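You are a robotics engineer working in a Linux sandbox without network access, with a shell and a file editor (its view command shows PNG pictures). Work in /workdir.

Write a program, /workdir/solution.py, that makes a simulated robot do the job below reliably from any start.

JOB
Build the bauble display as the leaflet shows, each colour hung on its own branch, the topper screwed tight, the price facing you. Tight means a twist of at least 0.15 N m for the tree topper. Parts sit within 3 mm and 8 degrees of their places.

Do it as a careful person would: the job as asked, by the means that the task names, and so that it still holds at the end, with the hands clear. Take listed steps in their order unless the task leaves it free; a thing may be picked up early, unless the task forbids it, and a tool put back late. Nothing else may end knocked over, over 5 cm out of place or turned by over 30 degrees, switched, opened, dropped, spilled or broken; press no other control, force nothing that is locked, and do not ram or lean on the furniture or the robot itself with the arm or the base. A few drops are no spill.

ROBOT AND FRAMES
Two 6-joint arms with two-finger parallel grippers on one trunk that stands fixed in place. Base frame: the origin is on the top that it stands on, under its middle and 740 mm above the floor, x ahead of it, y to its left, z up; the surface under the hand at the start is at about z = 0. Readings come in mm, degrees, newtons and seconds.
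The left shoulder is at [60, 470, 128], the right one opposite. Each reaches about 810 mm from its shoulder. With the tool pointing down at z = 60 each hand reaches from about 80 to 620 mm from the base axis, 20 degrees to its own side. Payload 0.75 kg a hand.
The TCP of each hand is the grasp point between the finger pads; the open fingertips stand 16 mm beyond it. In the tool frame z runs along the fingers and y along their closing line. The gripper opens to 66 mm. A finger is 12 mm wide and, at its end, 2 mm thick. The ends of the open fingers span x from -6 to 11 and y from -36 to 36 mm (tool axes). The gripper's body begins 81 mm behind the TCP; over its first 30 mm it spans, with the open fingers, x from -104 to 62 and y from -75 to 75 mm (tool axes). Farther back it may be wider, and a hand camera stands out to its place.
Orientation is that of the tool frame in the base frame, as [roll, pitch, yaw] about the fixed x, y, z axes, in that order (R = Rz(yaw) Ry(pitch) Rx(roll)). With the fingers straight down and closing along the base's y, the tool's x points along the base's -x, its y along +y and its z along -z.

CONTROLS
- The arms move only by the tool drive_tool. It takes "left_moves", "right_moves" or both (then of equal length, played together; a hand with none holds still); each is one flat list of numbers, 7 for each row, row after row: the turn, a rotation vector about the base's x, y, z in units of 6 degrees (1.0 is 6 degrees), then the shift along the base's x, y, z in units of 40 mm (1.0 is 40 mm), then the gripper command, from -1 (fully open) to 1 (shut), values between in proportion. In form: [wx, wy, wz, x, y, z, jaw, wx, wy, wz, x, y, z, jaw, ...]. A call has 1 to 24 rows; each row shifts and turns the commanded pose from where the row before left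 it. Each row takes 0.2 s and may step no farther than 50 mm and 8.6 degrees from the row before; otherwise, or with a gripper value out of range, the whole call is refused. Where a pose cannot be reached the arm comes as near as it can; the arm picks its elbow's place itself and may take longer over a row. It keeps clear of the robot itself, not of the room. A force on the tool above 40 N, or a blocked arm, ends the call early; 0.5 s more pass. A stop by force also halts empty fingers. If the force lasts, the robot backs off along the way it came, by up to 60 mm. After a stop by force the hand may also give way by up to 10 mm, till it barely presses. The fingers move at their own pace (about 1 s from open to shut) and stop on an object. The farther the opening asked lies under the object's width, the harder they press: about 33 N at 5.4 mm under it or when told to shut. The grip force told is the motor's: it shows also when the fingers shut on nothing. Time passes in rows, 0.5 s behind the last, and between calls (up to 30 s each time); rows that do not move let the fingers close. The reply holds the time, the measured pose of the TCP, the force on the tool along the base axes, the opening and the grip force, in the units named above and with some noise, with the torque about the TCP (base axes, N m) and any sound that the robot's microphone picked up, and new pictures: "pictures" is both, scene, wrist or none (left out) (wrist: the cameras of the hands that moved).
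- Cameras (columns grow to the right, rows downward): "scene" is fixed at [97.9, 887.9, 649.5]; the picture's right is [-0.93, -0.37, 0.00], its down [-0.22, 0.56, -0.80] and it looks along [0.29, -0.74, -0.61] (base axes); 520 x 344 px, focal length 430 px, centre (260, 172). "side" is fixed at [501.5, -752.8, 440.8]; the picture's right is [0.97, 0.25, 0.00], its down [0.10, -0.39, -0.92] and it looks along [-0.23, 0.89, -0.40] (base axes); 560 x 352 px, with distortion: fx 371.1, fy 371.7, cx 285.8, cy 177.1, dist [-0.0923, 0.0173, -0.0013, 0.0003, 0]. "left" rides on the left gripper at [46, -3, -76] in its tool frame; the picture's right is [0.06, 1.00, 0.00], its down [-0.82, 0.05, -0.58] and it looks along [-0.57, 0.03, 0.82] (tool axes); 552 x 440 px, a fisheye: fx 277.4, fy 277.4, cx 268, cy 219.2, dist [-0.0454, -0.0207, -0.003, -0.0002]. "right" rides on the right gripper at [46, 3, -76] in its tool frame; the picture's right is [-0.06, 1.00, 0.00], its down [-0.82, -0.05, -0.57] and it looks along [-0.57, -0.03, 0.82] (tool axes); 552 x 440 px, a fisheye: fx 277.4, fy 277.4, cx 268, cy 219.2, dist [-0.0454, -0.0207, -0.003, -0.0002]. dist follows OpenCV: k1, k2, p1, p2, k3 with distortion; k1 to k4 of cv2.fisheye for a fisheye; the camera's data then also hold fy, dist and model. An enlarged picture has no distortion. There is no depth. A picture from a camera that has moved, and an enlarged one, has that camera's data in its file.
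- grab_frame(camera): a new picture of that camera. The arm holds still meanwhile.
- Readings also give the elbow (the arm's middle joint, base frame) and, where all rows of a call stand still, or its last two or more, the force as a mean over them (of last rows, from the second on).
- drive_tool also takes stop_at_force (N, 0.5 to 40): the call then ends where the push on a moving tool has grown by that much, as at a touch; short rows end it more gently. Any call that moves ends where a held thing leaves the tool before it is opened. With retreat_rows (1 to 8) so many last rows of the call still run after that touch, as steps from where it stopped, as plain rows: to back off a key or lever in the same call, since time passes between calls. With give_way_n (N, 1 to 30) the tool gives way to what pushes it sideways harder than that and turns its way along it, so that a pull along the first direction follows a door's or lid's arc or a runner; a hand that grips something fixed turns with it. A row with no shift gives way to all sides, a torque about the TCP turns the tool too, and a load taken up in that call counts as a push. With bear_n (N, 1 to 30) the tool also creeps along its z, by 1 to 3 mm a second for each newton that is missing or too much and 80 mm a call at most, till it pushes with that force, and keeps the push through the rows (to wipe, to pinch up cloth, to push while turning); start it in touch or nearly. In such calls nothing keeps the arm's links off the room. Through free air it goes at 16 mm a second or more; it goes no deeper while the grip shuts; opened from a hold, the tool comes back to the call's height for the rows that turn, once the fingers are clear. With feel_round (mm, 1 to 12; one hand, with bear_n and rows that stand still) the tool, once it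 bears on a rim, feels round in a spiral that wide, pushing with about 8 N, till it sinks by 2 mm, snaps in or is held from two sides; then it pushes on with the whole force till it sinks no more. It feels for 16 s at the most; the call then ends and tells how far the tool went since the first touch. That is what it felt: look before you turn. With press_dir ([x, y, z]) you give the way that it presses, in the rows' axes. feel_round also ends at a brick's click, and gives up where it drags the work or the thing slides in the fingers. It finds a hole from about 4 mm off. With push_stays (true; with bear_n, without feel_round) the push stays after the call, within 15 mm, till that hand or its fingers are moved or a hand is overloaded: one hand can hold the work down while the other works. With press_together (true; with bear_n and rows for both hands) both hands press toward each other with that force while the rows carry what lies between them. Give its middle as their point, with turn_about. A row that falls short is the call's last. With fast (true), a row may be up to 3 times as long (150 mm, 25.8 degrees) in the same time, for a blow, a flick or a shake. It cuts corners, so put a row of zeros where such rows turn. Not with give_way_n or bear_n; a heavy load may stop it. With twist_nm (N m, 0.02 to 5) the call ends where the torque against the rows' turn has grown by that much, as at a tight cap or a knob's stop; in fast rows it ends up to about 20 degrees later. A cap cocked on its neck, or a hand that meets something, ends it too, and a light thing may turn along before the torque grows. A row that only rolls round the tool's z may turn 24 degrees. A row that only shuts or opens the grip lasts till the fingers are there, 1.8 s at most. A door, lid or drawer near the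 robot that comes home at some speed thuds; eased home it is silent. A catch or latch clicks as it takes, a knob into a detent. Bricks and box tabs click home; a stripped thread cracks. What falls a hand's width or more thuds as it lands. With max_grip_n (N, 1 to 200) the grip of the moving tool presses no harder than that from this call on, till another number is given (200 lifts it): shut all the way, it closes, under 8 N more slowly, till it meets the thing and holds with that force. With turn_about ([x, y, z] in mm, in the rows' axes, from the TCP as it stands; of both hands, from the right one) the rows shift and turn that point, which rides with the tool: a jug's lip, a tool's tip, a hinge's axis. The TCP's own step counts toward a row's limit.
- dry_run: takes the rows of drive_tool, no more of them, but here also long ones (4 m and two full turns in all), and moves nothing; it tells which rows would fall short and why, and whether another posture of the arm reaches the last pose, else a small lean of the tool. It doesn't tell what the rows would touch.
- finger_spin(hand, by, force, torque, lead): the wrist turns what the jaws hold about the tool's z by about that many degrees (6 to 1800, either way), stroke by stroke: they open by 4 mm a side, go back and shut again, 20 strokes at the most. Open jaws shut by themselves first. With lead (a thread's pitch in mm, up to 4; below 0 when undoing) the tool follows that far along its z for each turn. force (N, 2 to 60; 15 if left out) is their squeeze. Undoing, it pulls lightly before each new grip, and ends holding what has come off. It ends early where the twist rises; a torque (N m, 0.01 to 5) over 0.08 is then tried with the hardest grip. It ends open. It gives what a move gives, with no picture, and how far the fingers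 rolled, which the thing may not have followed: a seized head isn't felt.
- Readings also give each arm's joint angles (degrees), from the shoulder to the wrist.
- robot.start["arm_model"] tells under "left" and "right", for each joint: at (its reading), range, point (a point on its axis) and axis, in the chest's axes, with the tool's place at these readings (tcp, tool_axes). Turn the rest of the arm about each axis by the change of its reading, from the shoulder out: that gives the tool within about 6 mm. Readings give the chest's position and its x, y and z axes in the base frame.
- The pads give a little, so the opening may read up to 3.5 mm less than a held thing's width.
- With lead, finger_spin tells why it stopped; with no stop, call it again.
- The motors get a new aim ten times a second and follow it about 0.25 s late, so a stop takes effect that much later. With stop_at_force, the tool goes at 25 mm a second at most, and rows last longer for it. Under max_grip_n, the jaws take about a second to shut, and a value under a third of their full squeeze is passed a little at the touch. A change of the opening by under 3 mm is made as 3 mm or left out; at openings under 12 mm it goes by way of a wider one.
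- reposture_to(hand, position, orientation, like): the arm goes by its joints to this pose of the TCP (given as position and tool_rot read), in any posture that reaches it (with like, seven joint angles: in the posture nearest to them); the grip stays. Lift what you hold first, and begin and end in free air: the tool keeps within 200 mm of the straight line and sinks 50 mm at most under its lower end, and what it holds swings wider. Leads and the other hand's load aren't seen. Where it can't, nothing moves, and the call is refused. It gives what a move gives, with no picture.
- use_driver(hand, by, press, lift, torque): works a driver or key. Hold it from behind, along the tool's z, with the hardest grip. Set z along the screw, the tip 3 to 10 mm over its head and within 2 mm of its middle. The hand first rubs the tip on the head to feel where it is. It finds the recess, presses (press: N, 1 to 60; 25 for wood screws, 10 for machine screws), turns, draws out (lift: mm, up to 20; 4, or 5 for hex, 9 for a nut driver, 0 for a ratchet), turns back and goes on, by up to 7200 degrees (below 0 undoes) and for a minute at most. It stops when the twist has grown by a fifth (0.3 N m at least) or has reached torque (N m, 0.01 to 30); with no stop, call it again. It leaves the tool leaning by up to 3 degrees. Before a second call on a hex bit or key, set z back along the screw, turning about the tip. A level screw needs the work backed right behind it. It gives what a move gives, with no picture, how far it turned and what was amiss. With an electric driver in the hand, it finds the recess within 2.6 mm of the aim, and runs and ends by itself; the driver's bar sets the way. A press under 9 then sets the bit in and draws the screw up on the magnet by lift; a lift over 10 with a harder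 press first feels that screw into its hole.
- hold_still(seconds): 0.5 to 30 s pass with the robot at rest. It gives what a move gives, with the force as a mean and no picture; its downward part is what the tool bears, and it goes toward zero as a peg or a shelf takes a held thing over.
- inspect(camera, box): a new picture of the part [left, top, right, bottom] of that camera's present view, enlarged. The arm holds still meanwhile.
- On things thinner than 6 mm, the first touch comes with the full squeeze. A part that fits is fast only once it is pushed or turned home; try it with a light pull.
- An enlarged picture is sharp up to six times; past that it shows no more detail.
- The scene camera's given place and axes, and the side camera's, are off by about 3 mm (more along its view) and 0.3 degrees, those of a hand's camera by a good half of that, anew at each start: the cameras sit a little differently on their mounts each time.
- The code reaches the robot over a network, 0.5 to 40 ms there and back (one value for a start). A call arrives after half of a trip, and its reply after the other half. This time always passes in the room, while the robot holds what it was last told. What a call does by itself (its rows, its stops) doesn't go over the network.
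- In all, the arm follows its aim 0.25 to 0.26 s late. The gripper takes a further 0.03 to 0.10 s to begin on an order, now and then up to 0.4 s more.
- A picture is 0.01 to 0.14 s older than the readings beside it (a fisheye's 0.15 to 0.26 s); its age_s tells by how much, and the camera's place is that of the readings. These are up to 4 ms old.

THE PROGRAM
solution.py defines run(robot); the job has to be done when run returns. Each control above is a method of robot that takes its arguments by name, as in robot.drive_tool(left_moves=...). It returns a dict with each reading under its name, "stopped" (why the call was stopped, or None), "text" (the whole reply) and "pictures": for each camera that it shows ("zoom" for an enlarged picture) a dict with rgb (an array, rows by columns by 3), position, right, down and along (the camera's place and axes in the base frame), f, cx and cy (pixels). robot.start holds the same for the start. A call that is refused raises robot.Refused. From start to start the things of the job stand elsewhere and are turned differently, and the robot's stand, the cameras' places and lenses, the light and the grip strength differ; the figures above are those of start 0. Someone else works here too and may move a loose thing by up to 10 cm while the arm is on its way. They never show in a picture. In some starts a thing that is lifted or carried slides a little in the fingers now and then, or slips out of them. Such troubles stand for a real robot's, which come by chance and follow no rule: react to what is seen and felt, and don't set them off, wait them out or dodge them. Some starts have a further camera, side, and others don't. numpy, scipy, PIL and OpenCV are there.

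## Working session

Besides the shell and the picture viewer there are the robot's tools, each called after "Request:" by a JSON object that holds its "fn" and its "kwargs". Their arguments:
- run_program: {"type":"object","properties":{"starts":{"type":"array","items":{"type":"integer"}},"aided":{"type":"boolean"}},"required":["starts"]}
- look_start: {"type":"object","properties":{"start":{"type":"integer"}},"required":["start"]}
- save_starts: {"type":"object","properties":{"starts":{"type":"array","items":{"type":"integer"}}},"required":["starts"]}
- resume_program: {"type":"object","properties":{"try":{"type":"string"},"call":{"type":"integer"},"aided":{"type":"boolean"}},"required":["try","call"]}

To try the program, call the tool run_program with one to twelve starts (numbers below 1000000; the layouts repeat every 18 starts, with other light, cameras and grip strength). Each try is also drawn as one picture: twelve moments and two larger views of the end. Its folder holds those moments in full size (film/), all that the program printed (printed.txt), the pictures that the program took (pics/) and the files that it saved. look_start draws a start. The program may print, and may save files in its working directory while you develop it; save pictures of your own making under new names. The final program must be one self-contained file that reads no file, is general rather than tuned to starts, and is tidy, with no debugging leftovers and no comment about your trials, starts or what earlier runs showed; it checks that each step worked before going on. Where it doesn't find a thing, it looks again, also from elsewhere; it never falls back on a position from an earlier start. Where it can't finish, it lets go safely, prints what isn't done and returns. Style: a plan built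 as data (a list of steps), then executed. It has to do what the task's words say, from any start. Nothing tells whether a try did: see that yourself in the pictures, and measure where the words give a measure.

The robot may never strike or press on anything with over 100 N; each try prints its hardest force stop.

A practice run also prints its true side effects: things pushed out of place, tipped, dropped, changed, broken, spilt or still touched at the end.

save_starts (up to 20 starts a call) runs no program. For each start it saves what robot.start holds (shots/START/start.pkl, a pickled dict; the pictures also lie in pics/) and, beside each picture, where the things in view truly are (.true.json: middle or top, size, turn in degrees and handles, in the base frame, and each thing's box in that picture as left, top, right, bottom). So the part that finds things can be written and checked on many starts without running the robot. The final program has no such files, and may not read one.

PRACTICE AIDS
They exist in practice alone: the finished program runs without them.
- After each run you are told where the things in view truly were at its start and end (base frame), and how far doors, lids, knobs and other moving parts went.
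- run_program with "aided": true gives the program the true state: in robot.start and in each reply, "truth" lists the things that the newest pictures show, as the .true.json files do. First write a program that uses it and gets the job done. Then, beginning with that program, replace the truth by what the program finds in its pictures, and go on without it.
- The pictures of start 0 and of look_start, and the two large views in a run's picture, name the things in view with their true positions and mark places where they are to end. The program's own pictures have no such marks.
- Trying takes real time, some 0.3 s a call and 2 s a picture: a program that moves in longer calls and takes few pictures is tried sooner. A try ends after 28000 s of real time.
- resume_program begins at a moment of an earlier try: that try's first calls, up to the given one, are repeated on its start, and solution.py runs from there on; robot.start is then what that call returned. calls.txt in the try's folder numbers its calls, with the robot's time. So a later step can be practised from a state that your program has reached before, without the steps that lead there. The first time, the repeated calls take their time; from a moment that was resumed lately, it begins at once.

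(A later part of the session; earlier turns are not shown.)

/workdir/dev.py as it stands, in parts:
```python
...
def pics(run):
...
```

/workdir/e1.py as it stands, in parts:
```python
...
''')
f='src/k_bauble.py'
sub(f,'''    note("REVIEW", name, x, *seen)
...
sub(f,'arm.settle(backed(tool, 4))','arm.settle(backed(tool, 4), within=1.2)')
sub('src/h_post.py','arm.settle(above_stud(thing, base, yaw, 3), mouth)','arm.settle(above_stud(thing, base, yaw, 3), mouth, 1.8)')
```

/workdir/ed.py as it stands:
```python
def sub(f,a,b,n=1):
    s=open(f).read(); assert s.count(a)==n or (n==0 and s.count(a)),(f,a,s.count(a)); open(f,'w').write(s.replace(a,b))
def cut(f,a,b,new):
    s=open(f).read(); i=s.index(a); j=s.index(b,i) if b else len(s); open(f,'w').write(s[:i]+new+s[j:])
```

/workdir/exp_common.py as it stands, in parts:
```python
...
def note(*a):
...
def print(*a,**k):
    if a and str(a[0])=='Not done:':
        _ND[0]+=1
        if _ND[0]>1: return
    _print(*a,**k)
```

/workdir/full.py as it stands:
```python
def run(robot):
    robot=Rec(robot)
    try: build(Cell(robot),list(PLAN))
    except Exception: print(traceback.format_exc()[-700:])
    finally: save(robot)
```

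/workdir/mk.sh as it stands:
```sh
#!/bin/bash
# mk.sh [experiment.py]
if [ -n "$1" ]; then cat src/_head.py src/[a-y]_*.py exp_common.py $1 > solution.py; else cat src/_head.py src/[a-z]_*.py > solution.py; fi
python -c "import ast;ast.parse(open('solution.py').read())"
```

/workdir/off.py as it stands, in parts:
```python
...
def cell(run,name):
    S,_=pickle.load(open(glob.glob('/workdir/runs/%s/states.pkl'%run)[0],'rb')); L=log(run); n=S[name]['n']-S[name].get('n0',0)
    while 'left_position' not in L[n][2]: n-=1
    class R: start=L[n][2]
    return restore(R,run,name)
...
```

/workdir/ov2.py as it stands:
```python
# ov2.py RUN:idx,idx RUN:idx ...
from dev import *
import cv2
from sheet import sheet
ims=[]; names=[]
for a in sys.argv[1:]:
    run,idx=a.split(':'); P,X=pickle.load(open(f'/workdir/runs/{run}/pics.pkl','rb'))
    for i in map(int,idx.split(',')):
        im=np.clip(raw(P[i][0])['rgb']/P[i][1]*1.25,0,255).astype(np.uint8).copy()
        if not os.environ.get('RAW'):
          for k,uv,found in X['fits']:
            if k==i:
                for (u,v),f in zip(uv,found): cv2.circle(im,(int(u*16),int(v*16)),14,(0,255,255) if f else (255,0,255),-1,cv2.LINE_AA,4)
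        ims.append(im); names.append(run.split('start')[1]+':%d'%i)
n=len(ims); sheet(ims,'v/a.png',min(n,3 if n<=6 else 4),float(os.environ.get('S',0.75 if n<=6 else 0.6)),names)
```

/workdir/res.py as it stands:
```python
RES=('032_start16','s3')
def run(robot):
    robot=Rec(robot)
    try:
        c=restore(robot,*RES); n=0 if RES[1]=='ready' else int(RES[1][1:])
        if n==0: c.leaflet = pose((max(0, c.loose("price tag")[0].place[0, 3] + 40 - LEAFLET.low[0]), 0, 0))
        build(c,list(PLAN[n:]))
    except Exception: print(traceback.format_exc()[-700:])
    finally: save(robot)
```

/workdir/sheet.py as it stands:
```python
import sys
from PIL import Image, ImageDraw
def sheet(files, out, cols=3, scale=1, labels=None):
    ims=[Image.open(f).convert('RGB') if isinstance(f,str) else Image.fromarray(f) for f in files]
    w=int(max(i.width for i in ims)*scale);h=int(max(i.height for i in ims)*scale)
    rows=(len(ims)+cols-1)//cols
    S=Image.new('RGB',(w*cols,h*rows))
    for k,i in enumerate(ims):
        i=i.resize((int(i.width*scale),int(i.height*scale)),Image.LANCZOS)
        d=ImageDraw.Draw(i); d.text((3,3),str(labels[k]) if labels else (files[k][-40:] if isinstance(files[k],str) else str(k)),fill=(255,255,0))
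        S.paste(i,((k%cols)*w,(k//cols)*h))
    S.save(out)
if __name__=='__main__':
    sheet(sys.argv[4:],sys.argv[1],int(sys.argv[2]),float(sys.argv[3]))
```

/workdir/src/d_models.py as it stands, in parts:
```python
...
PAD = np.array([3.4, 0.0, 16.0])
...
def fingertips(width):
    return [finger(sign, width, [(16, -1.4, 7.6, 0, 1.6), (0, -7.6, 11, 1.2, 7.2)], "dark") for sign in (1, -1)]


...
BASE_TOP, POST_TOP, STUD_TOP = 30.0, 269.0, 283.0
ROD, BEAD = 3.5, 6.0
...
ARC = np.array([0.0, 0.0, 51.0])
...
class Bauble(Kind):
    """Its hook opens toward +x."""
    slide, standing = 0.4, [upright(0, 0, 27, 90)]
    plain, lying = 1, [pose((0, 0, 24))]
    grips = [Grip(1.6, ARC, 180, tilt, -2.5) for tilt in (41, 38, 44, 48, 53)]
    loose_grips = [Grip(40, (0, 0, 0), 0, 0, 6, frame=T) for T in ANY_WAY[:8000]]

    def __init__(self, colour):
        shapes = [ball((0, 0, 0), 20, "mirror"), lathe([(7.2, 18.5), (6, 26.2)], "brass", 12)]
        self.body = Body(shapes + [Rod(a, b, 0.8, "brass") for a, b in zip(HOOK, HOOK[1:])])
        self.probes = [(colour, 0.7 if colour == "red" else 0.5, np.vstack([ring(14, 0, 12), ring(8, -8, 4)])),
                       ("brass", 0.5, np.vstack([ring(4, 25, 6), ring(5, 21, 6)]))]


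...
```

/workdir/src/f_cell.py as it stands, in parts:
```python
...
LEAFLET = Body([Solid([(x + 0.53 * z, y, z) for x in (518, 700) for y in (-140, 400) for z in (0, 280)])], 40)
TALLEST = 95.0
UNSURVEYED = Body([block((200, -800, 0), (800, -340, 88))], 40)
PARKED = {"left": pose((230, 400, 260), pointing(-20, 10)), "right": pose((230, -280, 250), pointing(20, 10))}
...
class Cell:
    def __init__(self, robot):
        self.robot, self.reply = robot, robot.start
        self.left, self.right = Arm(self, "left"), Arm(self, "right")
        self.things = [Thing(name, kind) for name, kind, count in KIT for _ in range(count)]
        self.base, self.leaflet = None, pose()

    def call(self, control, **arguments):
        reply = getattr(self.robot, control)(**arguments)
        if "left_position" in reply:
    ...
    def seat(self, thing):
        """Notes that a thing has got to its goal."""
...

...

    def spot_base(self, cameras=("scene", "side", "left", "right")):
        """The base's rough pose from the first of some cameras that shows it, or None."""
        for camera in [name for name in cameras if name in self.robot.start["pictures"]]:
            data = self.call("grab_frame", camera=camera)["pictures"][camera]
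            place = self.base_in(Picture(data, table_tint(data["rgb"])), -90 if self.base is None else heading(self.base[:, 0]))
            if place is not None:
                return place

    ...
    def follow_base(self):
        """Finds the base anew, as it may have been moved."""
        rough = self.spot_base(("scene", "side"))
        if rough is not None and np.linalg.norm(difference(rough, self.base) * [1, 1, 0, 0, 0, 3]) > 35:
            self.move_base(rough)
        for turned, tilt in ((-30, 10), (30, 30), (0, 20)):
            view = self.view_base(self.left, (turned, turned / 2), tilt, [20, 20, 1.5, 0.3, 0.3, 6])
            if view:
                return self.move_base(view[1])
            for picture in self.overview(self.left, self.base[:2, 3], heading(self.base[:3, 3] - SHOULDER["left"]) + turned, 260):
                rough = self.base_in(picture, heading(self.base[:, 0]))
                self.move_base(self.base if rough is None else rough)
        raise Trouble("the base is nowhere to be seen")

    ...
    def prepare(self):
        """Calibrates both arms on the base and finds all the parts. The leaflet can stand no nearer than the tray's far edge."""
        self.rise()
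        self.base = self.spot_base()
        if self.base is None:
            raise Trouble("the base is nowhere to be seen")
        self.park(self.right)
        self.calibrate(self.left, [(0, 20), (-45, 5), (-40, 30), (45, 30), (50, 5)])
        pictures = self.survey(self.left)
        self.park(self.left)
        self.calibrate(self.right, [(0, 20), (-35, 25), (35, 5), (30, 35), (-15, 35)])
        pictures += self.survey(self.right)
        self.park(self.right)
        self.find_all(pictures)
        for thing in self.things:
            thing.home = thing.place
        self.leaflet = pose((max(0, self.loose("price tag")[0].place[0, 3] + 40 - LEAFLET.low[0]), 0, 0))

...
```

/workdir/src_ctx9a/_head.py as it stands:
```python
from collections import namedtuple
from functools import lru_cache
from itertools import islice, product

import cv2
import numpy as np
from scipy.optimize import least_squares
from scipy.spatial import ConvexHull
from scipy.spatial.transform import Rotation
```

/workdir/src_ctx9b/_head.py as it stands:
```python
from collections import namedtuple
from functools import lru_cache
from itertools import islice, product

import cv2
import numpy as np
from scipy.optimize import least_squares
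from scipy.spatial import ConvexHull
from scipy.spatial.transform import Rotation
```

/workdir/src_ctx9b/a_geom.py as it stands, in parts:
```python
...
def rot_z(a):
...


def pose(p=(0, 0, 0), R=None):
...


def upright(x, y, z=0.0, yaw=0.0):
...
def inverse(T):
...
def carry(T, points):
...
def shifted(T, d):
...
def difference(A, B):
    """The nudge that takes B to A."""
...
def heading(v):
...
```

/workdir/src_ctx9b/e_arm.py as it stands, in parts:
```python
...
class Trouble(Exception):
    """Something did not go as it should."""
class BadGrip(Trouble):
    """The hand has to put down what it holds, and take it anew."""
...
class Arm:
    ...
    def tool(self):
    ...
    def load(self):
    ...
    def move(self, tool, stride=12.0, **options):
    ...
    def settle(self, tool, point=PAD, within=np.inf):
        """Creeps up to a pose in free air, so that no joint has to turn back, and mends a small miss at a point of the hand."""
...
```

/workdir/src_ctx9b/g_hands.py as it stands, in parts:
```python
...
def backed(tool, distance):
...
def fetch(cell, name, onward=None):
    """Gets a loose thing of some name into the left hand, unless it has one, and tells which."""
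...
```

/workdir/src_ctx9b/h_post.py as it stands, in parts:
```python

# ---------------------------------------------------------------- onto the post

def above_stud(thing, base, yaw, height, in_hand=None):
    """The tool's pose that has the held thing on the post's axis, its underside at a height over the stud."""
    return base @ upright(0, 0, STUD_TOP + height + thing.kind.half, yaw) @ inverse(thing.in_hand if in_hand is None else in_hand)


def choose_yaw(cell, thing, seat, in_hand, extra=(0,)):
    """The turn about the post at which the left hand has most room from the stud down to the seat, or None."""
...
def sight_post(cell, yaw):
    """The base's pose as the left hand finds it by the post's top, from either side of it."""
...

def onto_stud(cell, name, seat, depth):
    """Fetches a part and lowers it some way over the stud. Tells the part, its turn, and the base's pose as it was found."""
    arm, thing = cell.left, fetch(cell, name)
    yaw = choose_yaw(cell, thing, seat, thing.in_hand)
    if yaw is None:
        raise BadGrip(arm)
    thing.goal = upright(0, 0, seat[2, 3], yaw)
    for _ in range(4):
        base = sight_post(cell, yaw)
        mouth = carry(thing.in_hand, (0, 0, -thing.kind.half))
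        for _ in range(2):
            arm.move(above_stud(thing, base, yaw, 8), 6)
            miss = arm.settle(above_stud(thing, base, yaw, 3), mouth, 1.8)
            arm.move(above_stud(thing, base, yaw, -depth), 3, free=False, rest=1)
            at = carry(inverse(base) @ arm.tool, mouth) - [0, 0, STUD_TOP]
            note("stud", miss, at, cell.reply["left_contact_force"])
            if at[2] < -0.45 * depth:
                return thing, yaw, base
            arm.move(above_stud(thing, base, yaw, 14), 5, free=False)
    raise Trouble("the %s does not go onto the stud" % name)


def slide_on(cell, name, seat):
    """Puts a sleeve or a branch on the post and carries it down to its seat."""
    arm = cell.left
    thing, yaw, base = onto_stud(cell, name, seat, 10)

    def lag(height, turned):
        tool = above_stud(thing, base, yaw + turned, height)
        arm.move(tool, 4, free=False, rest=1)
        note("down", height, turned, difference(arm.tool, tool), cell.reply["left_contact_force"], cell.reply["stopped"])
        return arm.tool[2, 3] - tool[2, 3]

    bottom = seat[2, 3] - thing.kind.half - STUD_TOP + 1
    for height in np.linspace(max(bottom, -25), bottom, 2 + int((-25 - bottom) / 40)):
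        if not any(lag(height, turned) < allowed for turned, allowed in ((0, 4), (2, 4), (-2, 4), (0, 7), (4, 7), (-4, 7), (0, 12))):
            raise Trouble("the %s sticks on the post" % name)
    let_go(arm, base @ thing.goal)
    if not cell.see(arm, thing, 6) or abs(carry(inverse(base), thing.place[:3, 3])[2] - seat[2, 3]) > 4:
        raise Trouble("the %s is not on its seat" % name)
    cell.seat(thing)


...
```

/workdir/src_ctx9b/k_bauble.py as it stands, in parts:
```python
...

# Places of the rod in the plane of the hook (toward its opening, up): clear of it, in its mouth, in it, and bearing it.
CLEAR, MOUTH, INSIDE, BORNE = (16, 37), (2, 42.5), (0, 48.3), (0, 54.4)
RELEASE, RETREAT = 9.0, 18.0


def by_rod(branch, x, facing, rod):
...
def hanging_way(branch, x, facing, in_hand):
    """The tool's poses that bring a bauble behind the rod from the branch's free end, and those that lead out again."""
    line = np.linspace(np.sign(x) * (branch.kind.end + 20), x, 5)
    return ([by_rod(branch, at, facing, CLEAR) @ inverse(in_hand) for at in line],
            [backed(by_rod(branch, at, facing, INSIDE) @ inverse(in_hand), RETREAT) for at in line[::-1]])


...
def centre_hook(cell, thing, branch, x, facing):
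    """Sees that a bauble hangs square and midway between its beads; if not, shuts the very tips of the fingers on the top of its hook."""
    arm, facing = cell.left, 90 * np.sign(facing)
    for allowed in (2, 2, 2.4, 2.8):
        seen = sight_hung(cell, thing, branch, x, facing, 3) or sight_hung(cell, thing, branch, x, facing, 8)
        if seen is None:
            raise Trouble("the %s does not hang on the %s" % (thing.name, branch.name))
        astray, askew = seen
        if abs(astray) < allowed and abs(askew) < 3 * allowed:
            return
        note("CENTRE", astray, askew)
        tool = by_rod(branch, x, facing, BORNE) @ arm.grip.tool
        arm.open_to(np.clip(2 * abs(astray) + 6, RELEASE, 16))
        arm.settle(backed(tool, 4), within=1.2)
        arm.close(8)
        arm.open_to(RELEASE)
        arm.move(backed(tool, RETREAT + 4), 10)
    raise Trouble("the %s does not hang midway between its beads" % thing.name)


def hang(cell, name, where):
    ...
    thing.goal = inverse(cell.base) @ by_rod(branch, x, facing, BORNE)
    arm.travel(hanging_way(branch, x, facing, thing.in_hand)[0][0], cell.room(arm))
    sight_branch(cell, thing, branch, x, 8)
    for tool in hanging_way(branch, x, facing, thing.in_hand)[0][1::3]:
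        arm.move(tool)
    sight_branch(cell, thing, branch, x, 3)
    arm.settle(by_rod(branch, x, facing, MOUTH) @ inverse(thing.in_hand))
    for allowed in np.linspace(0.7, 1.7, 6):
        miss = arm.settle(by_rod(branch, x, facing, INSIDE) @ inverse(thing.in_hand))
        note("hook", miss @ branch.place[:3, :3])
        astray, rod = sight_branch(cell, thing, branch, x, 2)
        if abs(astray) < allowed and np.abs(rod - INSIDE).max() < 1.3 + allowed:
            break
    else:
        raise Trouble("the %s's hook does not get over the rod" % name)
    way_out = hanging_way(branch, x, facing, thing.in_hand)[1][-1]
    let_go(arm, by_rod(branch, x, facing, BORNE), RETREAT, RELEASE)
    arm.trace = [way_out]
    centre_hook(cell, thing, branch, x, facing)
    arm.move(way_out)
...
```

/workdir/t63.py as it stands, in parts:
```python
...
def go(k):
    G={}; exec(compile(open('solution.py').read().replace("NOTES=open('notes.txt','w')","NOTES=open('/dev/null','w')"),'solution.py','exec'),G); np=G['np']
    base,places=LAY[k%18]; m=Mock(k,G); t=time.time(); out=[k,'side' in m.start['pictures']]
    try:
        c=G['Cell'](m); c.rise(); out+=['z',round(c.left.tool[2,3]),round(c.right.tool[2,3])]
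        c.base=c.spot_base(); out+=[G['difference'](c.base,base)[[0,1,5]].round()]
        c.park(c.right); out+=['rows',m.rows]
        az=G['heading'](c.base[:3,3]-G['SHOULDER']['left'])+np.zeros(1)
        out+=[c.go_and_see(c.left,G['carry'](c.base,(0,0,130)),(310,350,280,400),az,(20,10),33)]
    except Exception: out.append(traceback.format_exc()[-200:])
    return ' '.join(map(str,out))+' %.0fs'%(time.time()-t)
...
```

```bash
cd /workdir && python - <<'E'
from ed import *
cut('src/h_post.py','def onto_stud','def slide_on','''def try_stud(arm, base, yaw, depth):
    """Lowers the held thing over the stud. Tells whether it went on; if not, it is lifted again."""
    thing = arm.held
    mouth = carry(thing.in_hand, (0, 0, -thing.kind.half))
    arm.move(above_stud(thing, base, yaw, 8), 6)
    miss = arm.settle(above_stud(thing, base, yaw, 3), mouth, 1.2)
    arm.move(above_stud(thing, base, yaw, -depth), 3, free=False, rest=1)
    note("stud", miss, carry(inverse(base) @ arm.tool, mouth) - [0, 0, STUD_TOP], arm.cell.reply["left_contact_force"])
    if carry(inverse(base) @ arm.tool, mouth)[2] < STUD_TOP - 0.45 * depth:
        return True
    arm.move(above_stud(thing, base, yaw, 14), 5, free=False)
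    return False


def onto_stud(cell, name, seat, depth):
    """Fetches a part and lowers it some way over the stud. Tells the part, its turn, and the base's pose as it was found."""
    arm, thing = cell.left, fetch(cell, name)
    yaw = choose_yaw(cell, thing, seat, thing.in_hand)
    if yaw is None:
        raise BadGrip(arm)
    thing.goal = upright(0, 0, seat[2, 3], yaw)
    for offsets in SEARCH:
        seen = sight_post(cell, yaw)
        for ahead, aside in offsets:
            base = shifted(seen, rot_z(heading(arm.tool[:, 2])) @ (ahead, aside, 0))
            if try_stud(arm, base, yaw, depth):
                return thing, yaw, base
    raise Trouble("the %s does not go onto the stud" % name)


''')
sub('src/h_post.py','''# ---------------------------------------------------------------- onto the post

''','''# ---------------------------------------------------------------- onto the post

# Where the stud is felt for after each look at it: millimetres ahead of the hand, and to its side.
SEARCH = [[(0, 0), (0, 0)], [(0, 0), (1.6, 0), (-1.6, 0)], [(0, 1.6), (0, -1.6), (3.5, 0), (-3.5, 0)], [(0, 0), (0, 3.5), (0, -3.5)]]


''')
sub('src/k_bauble.py','(0, 54.4)','(0, 54.2)')
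sub('src/f_cell.py','''        self.base, self.leaflet = None, pose()
''','''        self.base, self.leaflet = None, pose()
        cameras = robot.start["pictures"]
        self.fixed = sorted({"scene", "side"} & set(cameras), key=lambda name: np.linalg.norm(cameras[name]["position"] - MIDDLE))
''')
sub('src/f_cell.py','TALLEST = 95.0\n','MIDDLE, TALLEST = np.array([380.0, 100.0, 0.0]), 95.0\n')
sub('src/f_cell.py','''    def spot_base(self, cameras=("scene", "side", "left", "right")):''','''    def spot_base(self, cameras):''')
sub('src/f_cell.py','''        for camera in [name for name in cameras if name in self.robot.start["pictures"]]:''','''        for camera in cameras:''')
sub('src/f_cell.py','self.spot_base(("scene", "side"))','self.spot_base(self.fixed)')
sub('src/f_cell.py','self.base = self.spot_base()','self.base = self.spot_base(self.fixed + ["left", "right"])')
sub('t63.py','c.spot_base()','c.spot_base(c.fixed)')
E
cat drop.py; grep -l "slipped" runs/*/notes.txt | while read f; do echo $f; grep -B3 slipped $f | cut -c1-110; done
```

```text
RES=('036_start720','s12'); UPTO=22; SEED=2
WHICH=lambda t:'bauble' in t.name
DROPPED=set(); ARMED=[0]; DICE=np.random.default_rng(SEED)
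_tr=Arm.travel; _dr=Arm.drive
def _drop(s):
    DROPPED.add(s.held); ARMED[0]=0; note('DROP',s.held.name,(s.tool@s.held.in_hand)[:3,3])
    s.opening=s.grip.opening; _dr(s,[],3); s.opening=0; _dr(s,[],1); _dr(s,[],3)
def travel(s,tool,room):
    ARMED[0]=bool(s.held and WHICH(s.held) and s.held not in DROPPED)
    _tr(s,tool,room)
    if ARMED[0]: _drop(s)
def drive(s,aims,rest=0,**o):
    if ARMED[0] and len(aims)>3 and DICE.random()<0.6:
        _dr(s,aims[:DICE.integers(2,len(aims))]); _drop(s)
    return _dr(s,aims,rest,**o)
Arm.travel=travel; Arm.drive=drive
def run(robot):
    robot=Rec(robot)
    try:
        if RES:
            c=restore(robot,*RES); n=0 if RES[1]=='ready' else int(RES[1][1:])
            for t in c.things: t.home=t.place if t.home is None else t.home
        else: c,n=Cell(robot),0
        del PLAN[UPTO:]
        build(c,list(PLAN[n:]))
    except Exception: print(traceback.format_exc()[-700:])
    finally: save(robot)
_lo=Cell.loose
Cell.loose=lambda s,n:[t for t in _lo(s,n) if t in DROPPED] or _lo(s,n)
runs/036_start1347/notes.txt
938 view base pic158 sup 0.13/38 [-2.7 -47.9 0.1 0.0 -0.0 -4.0]
941 base in sup 0.11/76 [351.2 256.4] -66.8
944 view base pic160 sup 0.00/48 [0.0 0.0 0.0 0.0 0.0 0.0]
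945 TROUBLE the red bauble has slipped out of the left hand
runs/036_start906/notes.txt
986 take gold bauble [0.9 -0.7 0.4] 1.0
989 match gold bauble pic161 sup 0.73/201 [0.6 -0.6 -0.1 -0.7 -0.6 -0.0]
989 dry go 10 90
991 TROUBLE the gold bauble has slipped out of the left hand
runs/037_start720/notes.txt
752 match red bauble pic4 sup 0.65/202 [-0.6 -0.2 -0.0 -0.2 0.5 -0.1]
752 dry re 5 90
753 DROP red bauble [317.6 485.8 247.5]
755 TROUBLE the red bauble has slipped out of the left hand
runs/038_start720/notes.txt
752 match red bauble pic4 sup 0.67/203 [0.1 -0.2 0.3 -0.2 0.2 0.2]
752 dry re 5 90
753 DROP red bauble [257.0 500.3 54.7]
755 TROUBLE the red bauble has slipped out of the left hand
--
803 match red bauble pic15 sup 0.71/206 [-0.1 -0.7 0.3 -0.7 0.3 -0.0]
803 dry re 4 90
805 DROP red bauble [322.1 424.8 115.5]
807 TROUBLE the red bauble has slipped out of the left hand
--
858 match red bauble pic28 sup 0.70/203 [-0.3 -0.3 -0.1 -0.3 0.4 0.0]
858 dry re 5 90
861 DROP red bauble [387.1 333.9 136.1]
863 TROUBLE the red bauble has slipped out of the left hand
runs/039_start720/notes.txt
752 match red bauble pic4 sup 0.73/203 [-0.2 -0.4 0.1 -0.4 0.4 0.0]
752 dry re 5 90
753 DROP red bauble [256.4 499.8 54.9]
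755 TROUBLE the red bauble has slipped out of the left hand
--
926 match red bauble pic37 sup 0.67/202 [0.7 -0.6 0.4 -0.6 -0.6 -0.0]
926 dry re 6 90
928 DROP red bauble [314.7 350.8 126.7]
930 TROUBLE the red bauble has slipped out of the left hand
--
1256 match red bauble pic96 sup 0.65/202 [-0.1 -1.0 0.0 -1.0 0.2 -0.0]
1256 dry re 9 90
1259 DROP red bauble [375.3 336.4 133.1]
1261 TROUBLE the red bauble has slipped out of the left hand
runs/040_start2133/notes.txt
1002 take gold bauble [0.6 0.7 0.6] 1.1
1005 match gold bauble pic152 sup 0.71/199 [-0.7 -0.8 0.4 -0.8 0.4 -0.1]
1005 dry go 10 90
1010 TROUBLE the gold bauble has slipped out of the left hand
```

```bash
cd /workdir && export OMP_NUM_THREADS=1 OPENBLAS_NUM_THREADS=1 && ./mk.sh full.py && cat > t72.py <<'E'
# in-hand shifts (tool axes) over 2.2 mm
from off import *
for d in sorted(sum([glob.glob('runs/%s*'%r) for r in sys.argv[1:]],[])):
    P,X=pickle.load(open(d+'/pics.pkl','rb')); S=pickle.load(open(d+'/states.pkl','rb'))[0]; M={}
    if not S: continue
    S0=list(S.values())[0]
    for m in X['matches']:
        if np.ndim(m[4])==2 and m[5]!=7: M[m[0],m[1]]=m
    out=[]
    for (i,name),m in M.items():
        tool=P[i][2]@inverse(S0['arms'][P[i][4][1]]['mount']); pad=carry(tool,PAD)
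        dv=(carry(m[2]@inverse(m[3]),pad)-pad)@tool[:3,:3]; a=difference(m[2],m[3])[3:]@tool[:3,1]
        if np.linalg.norm(dv)>2.2: out.append('%d %s[%.0f %.0f %.0f°]'%(i,name[:3]+name.split()[-1][:2],dv[0],dv[2],a))
    print(d[5:],*out)
E
python t72.py 036 040
```

```text
036_start1018
036_start103 38 prita[2 -3 1°] 109 shobr[-3 -1 -0°] 110 shobr[3 1 0°]
036_start1238 172 golba[1 -3 -2°]
036_start1347
036_start218 182 golba[-3 2 -1°]
036_start327
036_start551
036_start674
036_start720
036_start833 61 lonbr[2 2 0°] 66 shosl[1 -2 0°] 77 shobr[2 2 0°]
036_start906 27 prita[-1 3 -1°] 35 lonsl[2 3 -2°] 36 lonsl[2 2 -1°] 72 shobr[0 3 0°] 138 redba[0 4 0°] 143 redba[1 4 2°]
040_start1801 58 lonbr[-4 -3 0°] 59 lonbr[4 3 -0°] 74 shobr[-4 -2 -0°] 75 shobr[4 2 0°]
040_start1912 121 redba[-2 1 2°]
040_start2023 66 lonbr[1 -2 -0°] 92 lonbr[2 -2 -0°] 107 lonbr[2 -2 -0°] 118 lonbr[-2 3 0°] 137 lonbr[1 -3 -0°]
040_start2133 27 prita[-1 3 -1°] 58 lonbr[-1 -2 0°] 138 redba[-3 -2 1°] 139 redba[4 6 2°] 219 pinba[0 4 -2°]
040_start2248 136 redba[2 4 -2°]
040_start2357 27 prita[-1 3 -1°] 82 shobr[-2 -2 -0°]
040_start2454 43 prita[-2 5 -4°] 75 lonbr[1 -2 -0°] 76 lonbr[-1 2 0°] 87 shobr[0 3 0°] 107 shobr[1 3 0°] 209 pinba[1 3 1°]
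040_start2564 29 prita[-2 4 -1°] 69 shosl[1 -2 -2°]
040_start2676 27 prita[-2 5 -1°] 129 redba[3 4 1°]
040_start2786
040_start2895 54 lonbr[-0 2 -0°] 55 lonbr[0 3 0°] 96 topto[-1 2 1°]
```

```bash
cd /workdir && export OMP_NUM_THREADS=1 OPENBLAS_NUM_THREADS=1 && S=0.6 python ov2.py 040_start1801:58,59,74,75 036_start103:109,110; python - <<'E'
import pickle
P,X=pickle.load(open('runs/040_start1801/pics.pkl','rb'))
for i in (58,59,74,75): print({k:v for k,v in P[i][0].items() if k in('f','cx','cy','age_s')},P[i][4])
E
```

```text
{'f': 433.2, 'cx': 264.9, 'cy': 537.1, 'age_s': 0.182} ('inspect', 'left', 23.0, 42.2, 314)
{'f': 410.9, 'cx': 307.6, 'cy': 513.7, 'age_s': 0.19} ('inspect', 'left', 23.0, 42.2, 319)
{'f': 430.6, 'cx': 265.0, 'cy': 533.9, 'age_s': 0.189} ('inspect', 'left', 23.0, 42.2, 418)
{'f': 416.7, 'cx': 300.4, 'cy': 515.1, 'age_s': 0.176} ('inspect', 'left', 23.0, 42.2, 425)
```

View /workdir/v/a.png

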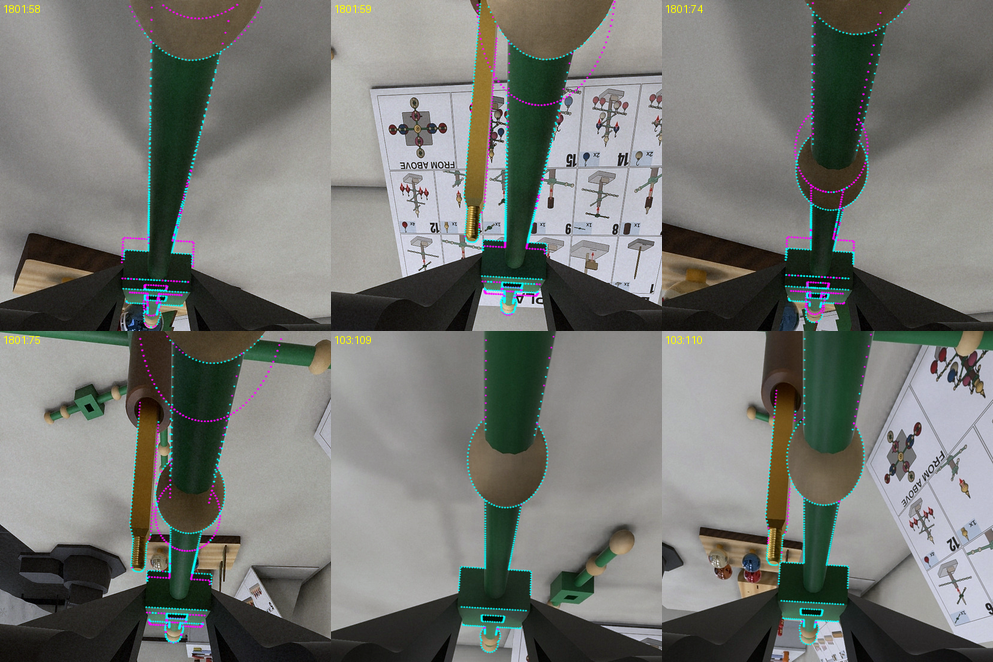

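```bash
cd /workdir && export OMP_NUM_THREADS=1 OPENBLAS_NUM_THREADS=1 && cat > t73.py <<'E'
# for each bauble: how deep the wire lies in the pads at each in-hand picture
from off import *
for d in sorted(sum([glob.glob('runs/%s*'%r) for r in sys.argv[1:]],[])):
    P,X=pickle.load(open(d+'/pics.pkl','rb')); S=pickle.load(open(d+'/states.pkl','rb'))[0]; M={}
    if not S: continue
    S0=list(S.values())[0]
    for m in X['matches']:
        if np.ndim(m[4])==2 and m[5]!=7 and 'bauble' in m[1]: M[m[0],m[1]]=m
    out=''; last=-9
    for (i,name),m in M.items():
        tool=P[i][2]@inverse(S0['arms'][P[i][4][1]]['mount'])
        deep=lambda T:16-carry(inverse(tool)@T,ARC)[2]+7.5
        if i>last+1: out+=' | %s %.0f>'%(name[0],deep(m[3])); n=0
        if n<2: out+=' %.1f'%deep(m[2])
        last=i; n+=1
    print(d[14:],out)
E
python t73.py 036 040
```

```text
1018  | r 7> 6.6 6.6 | r 6> 5.6 5.5 | r 6> 5.9 6.2 | r 5> 5.6 6.7 | g 5> 5.2 5.1 | g 6> 6.8 7.1 | b 5> 6.0 6.1 | b 5> 4.7 5.0 | p 5> 5.4 5.3 | p 5> 4.8 4.8
103  | r 6> 5.4 5.4 | r 7> 7.4 7.6 | r 5> 5.0 5.4 | r 6> 6.8 7.2 | g 6> 5.9 6.0 | g 5> 5.3 5.4 | b 5> 6.0 6.3 | b 4> 3.9 3.9 | p 7> 7.3 7.3 | p 6> 6.6 6.7
1238  | r 3> 3.3 3.5 | r 5> 5.0 5.0 | r 5> 4.8 5.2 | r 6> 6.0 6.3 | g 6> 5.8 6.2 | g 6> 8.3 7.9 | b 8> 8.6 9.0 | b 9> 8.8 8.7 | b 9> 8.2 | b 5> 4.9 5.7
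1347  | r 6> 6.5 6.4 | r 6> 6.3 6.3 | r 7> 7.6 8.1 | r 6> 5.5
218  | r 6> 5.8 5.9 | r 6> 6.4 6.5 | r 6> 6.1 6.1 | r 4> 4.1 4.7 | g 5> 5.4 5.7 | g 6> 4.7 4.7 | b 7> 6.8 6.8 | b 5> 5.2 5.8 | p 5> 5.1 5.2 | p 6> 6.2 6.1
327  | r 5> 5.2 5.5 | r 5> 5.3 5.3 | r 5> 5.2 5.6 | r 5> 5.4 6.2 | g 6> 5.7 6.3 | g 5> 5.3 5.5 | b 6> 6.9 7.4 | b 5> 5.4 5.4 | p 5> 5.6 6.1 | p 5> 4.9 4.8
551  | r 6> 6.2 6.2 | r 6> 5.9 6.1 | r 6> 6.3 6.4 | r 5> 5.7 5.9 | g 6> 6.0 5.9 | g 6> 6.1 6.0 | b 5> 5.2 5.2 | b 6> 6.0 5.8 | p 5> 5.0 4.6 | p 5> 4.9 5.1
674  | r 6> 5.5 5.5 | r 7> 7.0 6.9 | r 5> 5.1 4.8 | r 10> 10.8 | r 7> 7.1 7.4
720  | r 5> 5.4 5.8 | r 6> 6.4 6.5 | r 6> 6.1 6.5 | r 4> 3.9 3.9 | g 4> 4.2 5.1 | g 6> 5.7 6.0 | b 5> 5.5 5.7 | b 6> 6.1 6.2 | p 6> 6.0 6.5 | p 5> 5.4 5.7
833  | r 6> 5.4 5.5 | r 5> 4.6 5.4 | r 6> 6.6 6.7 | r 6> 6.8 6.8 | g 6> 5.8 6.2 | g 5> 5.0 5.1 | b 6> 6.0 5.7 | b 7> 6.8 7.0 | p 7> 7.0 7.1 | p 6> 6.1 6.0
906  | r 4> 4.4 4.8 | r 6> 5.7 5.5 | r 4> 4.8 1.7 | r 7> 7.0 7.3 | g 5> 5.3
1801  | r 5> 4.8 5.2 | r 5> 5.4 5.6 | r 5> 5.2 5.6 | r 5> 4.8 5.3 | g 5> 5.5 5.9 | g 6> 6.0 6.1 | b 6> 5.4 5.8 | b 5> 5.0 5.5 | p 5> 5.3 5.5 | p 6> 5.8 6.2
1912  | r 6> 6.0 5.9 | r 6> 5.5 5.5 | r 5> 5.2 5.6 | r 6> 6.5 6.4 | g 6> 6.0 6.0 | g 6> 6.2 6.0 | b 5> 5.5 6.3 | b 5> 5.0 5.0 | p 6> 5.9 5.8 | p 6> 5.3 5.3
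2023 
2133  | r 6> 5.8 5.7 | r 5> 5.4 5.7 | r 5> 4.5 6.1 | r 3> 5.1 0.3 | g 5> 5.5 5.6 | g 6> 6.2 | g 26> 26.2 26.7 | g 55> 55.2 55.1 | g 5> 5.5 5.6 | g 6> 5.7 | g 4> 4.8 5.9 | b 5> 4.4 4.6 | b 6> 5.8 6.5 | p 6> 5.8 5.7 | p 6> 5.9 2.0
2248  | r 5> 5.5 5.2 | r 6> 6.2 6.1 | r 6> 5.8 5.8 | r 6> 5.9 5.8 | g 6> 5.7 5.7 | g 5> 5.6 5.7 | b 5> 5.8 6.1 | b 5> 4.8 4.8 | p 5> 5.1 5.0 | p 6> 6.4 6.4
2357  | r 5> 5.3 6.3 | r 6> 5.9 5.9 | r 4> 4.7 5.1 | r 6> 6.4 7.1 | g 6> 6.1 6.3 | g 5> 5.2 5.6 | b 5> 5.5 6.0 | b 5> 5.5 5.7 | p 5> 4.8 5.6 | p 5> 5.2 5.5
2454  | r 6> 5.7 6.0 | r 5> 5.1 5.3 | r 5> 5.3 5.3 | r 5> 5.7 6.1 | g 6> 6.3 6.3 | g 6> 6.0 6.3 | b 5> 5.0 5.2 | b 6> 6.3 7.3 | p 6> 5.7 5.8 | p 5> 5.7 3.6
2564  | r 5> 4.6 4.9 | r 6> 6.0 6.3 | r 5> 5.6 5.8 | r 3> 4.0 5.1 | g 7> 6.8 6.9 | g 6> 6.0 5.9 | b 4> 4.3 4.5 | b 6> 5.6 5.5 | p 4> 4.5 4.8 | p 5> 5.4 5.4
2676  | r 6> 6.0 4.7 | r 5> 5.1 5.4 | r 6> 6.3 6.6 | r 5> 5.1 5.6 | g 5> 5.2 5.8 | g 5> 5.4 5.4 | b 5> 5.8 6.1 | b 4> 4.4 4.8 | p 5> 4.8 5.4 | p 6> 6.2 6.2
2786  | r 5> 4.8 4.6 | r 5> 5.3 5.6 | r 5> 4.9 5.3 | r 7> 6.7 6.4 | g 7> 6.9 6.8 | g 5> 5.2 5.4 | b 5> 5.1 5.2 | b 6> 5.9 6.3 | p 6> 6.4 6.5 | p 6> 5.5 6.0
2895  | r 5> 4.9 5.7 | r 5> 4.6 4.7 | r 6> 5.9 6.2 | r 5> 5.8 6.6 | g 5> 5.0 5.4 | g 5> 4.9 5.1 | b 6> 5.9 6.1 | b 6> 5.8 6.0 | p 5> 4.9 5.4 | p 5> 5.6 5.8
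```

```bash
cd /workdir && cat > t74.py <<'E'
import glob,re,sys,numpy as np
for pre in sys.argv[1:]:
  H=[];C=0;R=[];NH=[]
  for d in sorted(glob.glob('runs/%s*'%pre)):
    first=False; nh=0
    for l in open(d+'/notes.txt'):
        w=l.split()
        if w[1]=='hook': first=True; nh+=1
        if w[1]=='rod': rod=float(w[2])
        if w[1]=='hung' and first: first=False; H.append([float(w[2]),float(w[2])-rod,*map(float,re.findall(r'\[(.*?)\]',l)[0].split())]); NH.append(nh); nh=0
        if w[1]=='CENTRE': C+=1
        if w[1]=='REVIEW': R.append([float(w[-2]),float(w[-1])])
  H=np.array(H); np.set_printoptions(precision=2,suppress=True)
  print(pre,len(H),'rms',np.sqrt((H**2).mean(0)),'max',abs(H).max(0),'centre',C,'hooks %.1f'%np.mean(NH),max(NH),'review',np.abs(R).max(0) if R else '')
E
python t74.py 040; cp -r src src_ctx10a; python - <<'E'
from ed import *
f='src/k_bauble.py'
sub(f,'''# Places of the rod in the plane of the hook (toward its opening, up): clear of it, in its mouth, in it, and bearing it.
CLEAR, MOUTH, INSIDE, BORNE = (16, 37), (2, 42.5), (0, 48.3), (0, 54.2)
RELEASE, RETREAT = 9.0, 18.0

''','''# Places of the rod in the plane of the hook (toward its opening, up): clear of it, in its mouth, and bearing it.
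CLEAR, MOUTH, BORNE = (16, 36), (2, 41), (0, 54.2)
RELEASE, RETREAT, BY_THE_TIPS = 9.0, 18.0, 7.0


def inside(in_hand):
    """The highest place for the rod in a held hook at which it is clear of the fingertips."""
    return -0.8, min(49, (PAD[2] + ROD + 1 - carry(in_hand, (-0.8, 0, 0))[2]) / in_hand[2, 2])

''')
sub(f,'facing, INSIDE) @ inverse(in_hand)','facing, inside(in_hand)) @ inverse(in_hand)')
sub(f,'facing, INSIDE) @ inverse(thing.in_hand)','facing, inside(thing.in_hand)) @ inverse(thing.in_hand)')
sub(f,'rod - INSIDE','rod - inside(thing.in_hand)')
sub(f,'backed(tool, 4)','backed(tool, BY_THE_TIPS)')
sub(f,'RETREAT + 4','RETREAT + BY_THE_TIPS',2)
sub('src/d_models.py','180, tilt, -2.5)','180, tilt, 0.5)')
E
sed -i "s/^RES=.*/RES=('040_start2133','s12')/" res.py; ./mk.sh res.py; grep "mark s12" runs/040_start2133/notes.txt runs/036_start906/notes.txt
```

```text
040 100 rms [0.48 0.28 0.26 0.61 1.12] max [1.3 0.9 0.9 1.7 4.7] centre 0 hooks 1.3 4 review [1.7 3.6]
runs/040_start2133/notes.txt:767 == mark s12
runs/036_start906/notes.txt:790 == mark s12
```

Request:
{"fn": "resume_program", "kwargs": {"try": "040_start2133", "call": 767}}

```text
start 2133: the program ran to its end; ended at 1829 s after 453 calls; force stops 0; side effects: none; picture: runs/042_start2133/film.png
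truly, at the start (base frame, mm): marble base middle [356.0, 136.0, 141.0], turned -94.0 degrees; long sleeve middle [446.0, -6.0, 38.0], turned -89.0 degrees; longest branch middle [407.0, -261.0, 7.0], turned 5.0 degrees; hooked bauble middle [278.0, 467.0, 47.0], turned -94.0 degrees; hooked bauble middle [333.0, 403.0, 47.0], turned -94.0 degrees; hooked bauble middle [328.0, 343.0, 47.0], turned -94.0 degrees; hooked bauble middle [457.0, 453.0, 47.0], turned -94.0 degrees; short sleeve middle [194.0, 213.0, 18.0], turned -110.0 degrees; long branch middle [315.0, -177.0, 7.0], turned -10.0 degrees; hooked bauble middle [269.0, 348.0, 47.0], turned -94.0 degrees; hooked bauble middle [398.0, 458.0, 47.0], turned -94.0 degrees; short sleeve middle [192.0, 168.0, 18.0], turned -110.0 degrees; short branch middle [360.0, -91.0, 7.0], turned 1.0 degrees; hooked bauble middle [338.0, 463.0, 47.0], turned -94.0 degrees; hooked bauble middle [388.0, 338.0, 47.0], turned -94.0 degrees; short sleeve middle [287.0, 267.0, 18.0], turned -86.0 degrees
truly, at the end (base frame, mm): marble base middle [356.0, 135.0, 141.0], turned -94.0 degrees; long sleeve middle [356.0, 135.0, 68.0], turned -82.0 degrees; longest branch middle [356.0, 136.0, 112.0], turned 85.0 degrees; hooked bauble middle [361.0, 199.0, 78.0], turned -7.0 degrees; hooked bauble middle [350.0, 70.0, 78.0], turned -5.0 degrees; hooked bauble middle [366.0, 256.0, 78.0], turned -5.0 degrees; hooked bauble middle [346.0, 13.0, 78.0], turned -5.0 degrees; short sleeve middle [356.0, 135.0, 137.0], turned -58.0 degrees; long branch middle [356.0, 135.0, 162.0], turned 175.0 degrees; hooked bauble middle [453.0, 127.0, 128.0], turned -94.0 degrees; hooked bauble middle [259.0, 144.0, 128.0], turned -94.0 degrees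; short sleeve middle [356.0, 136.0, 237.0], turned 177.0 degrees; short branch middle [356.0, 136.0, 212.0], turned -96.0 degrees; hooked bauble middle [348.0, 62.0, 178.0], turned -6.0 degrees; hooked bauble middle [364.0, 209.0, 178.0], turned -6.0 degrees; short sleeve middle [356.0, 136.0, 187.0], turned -141.0 degrees
```

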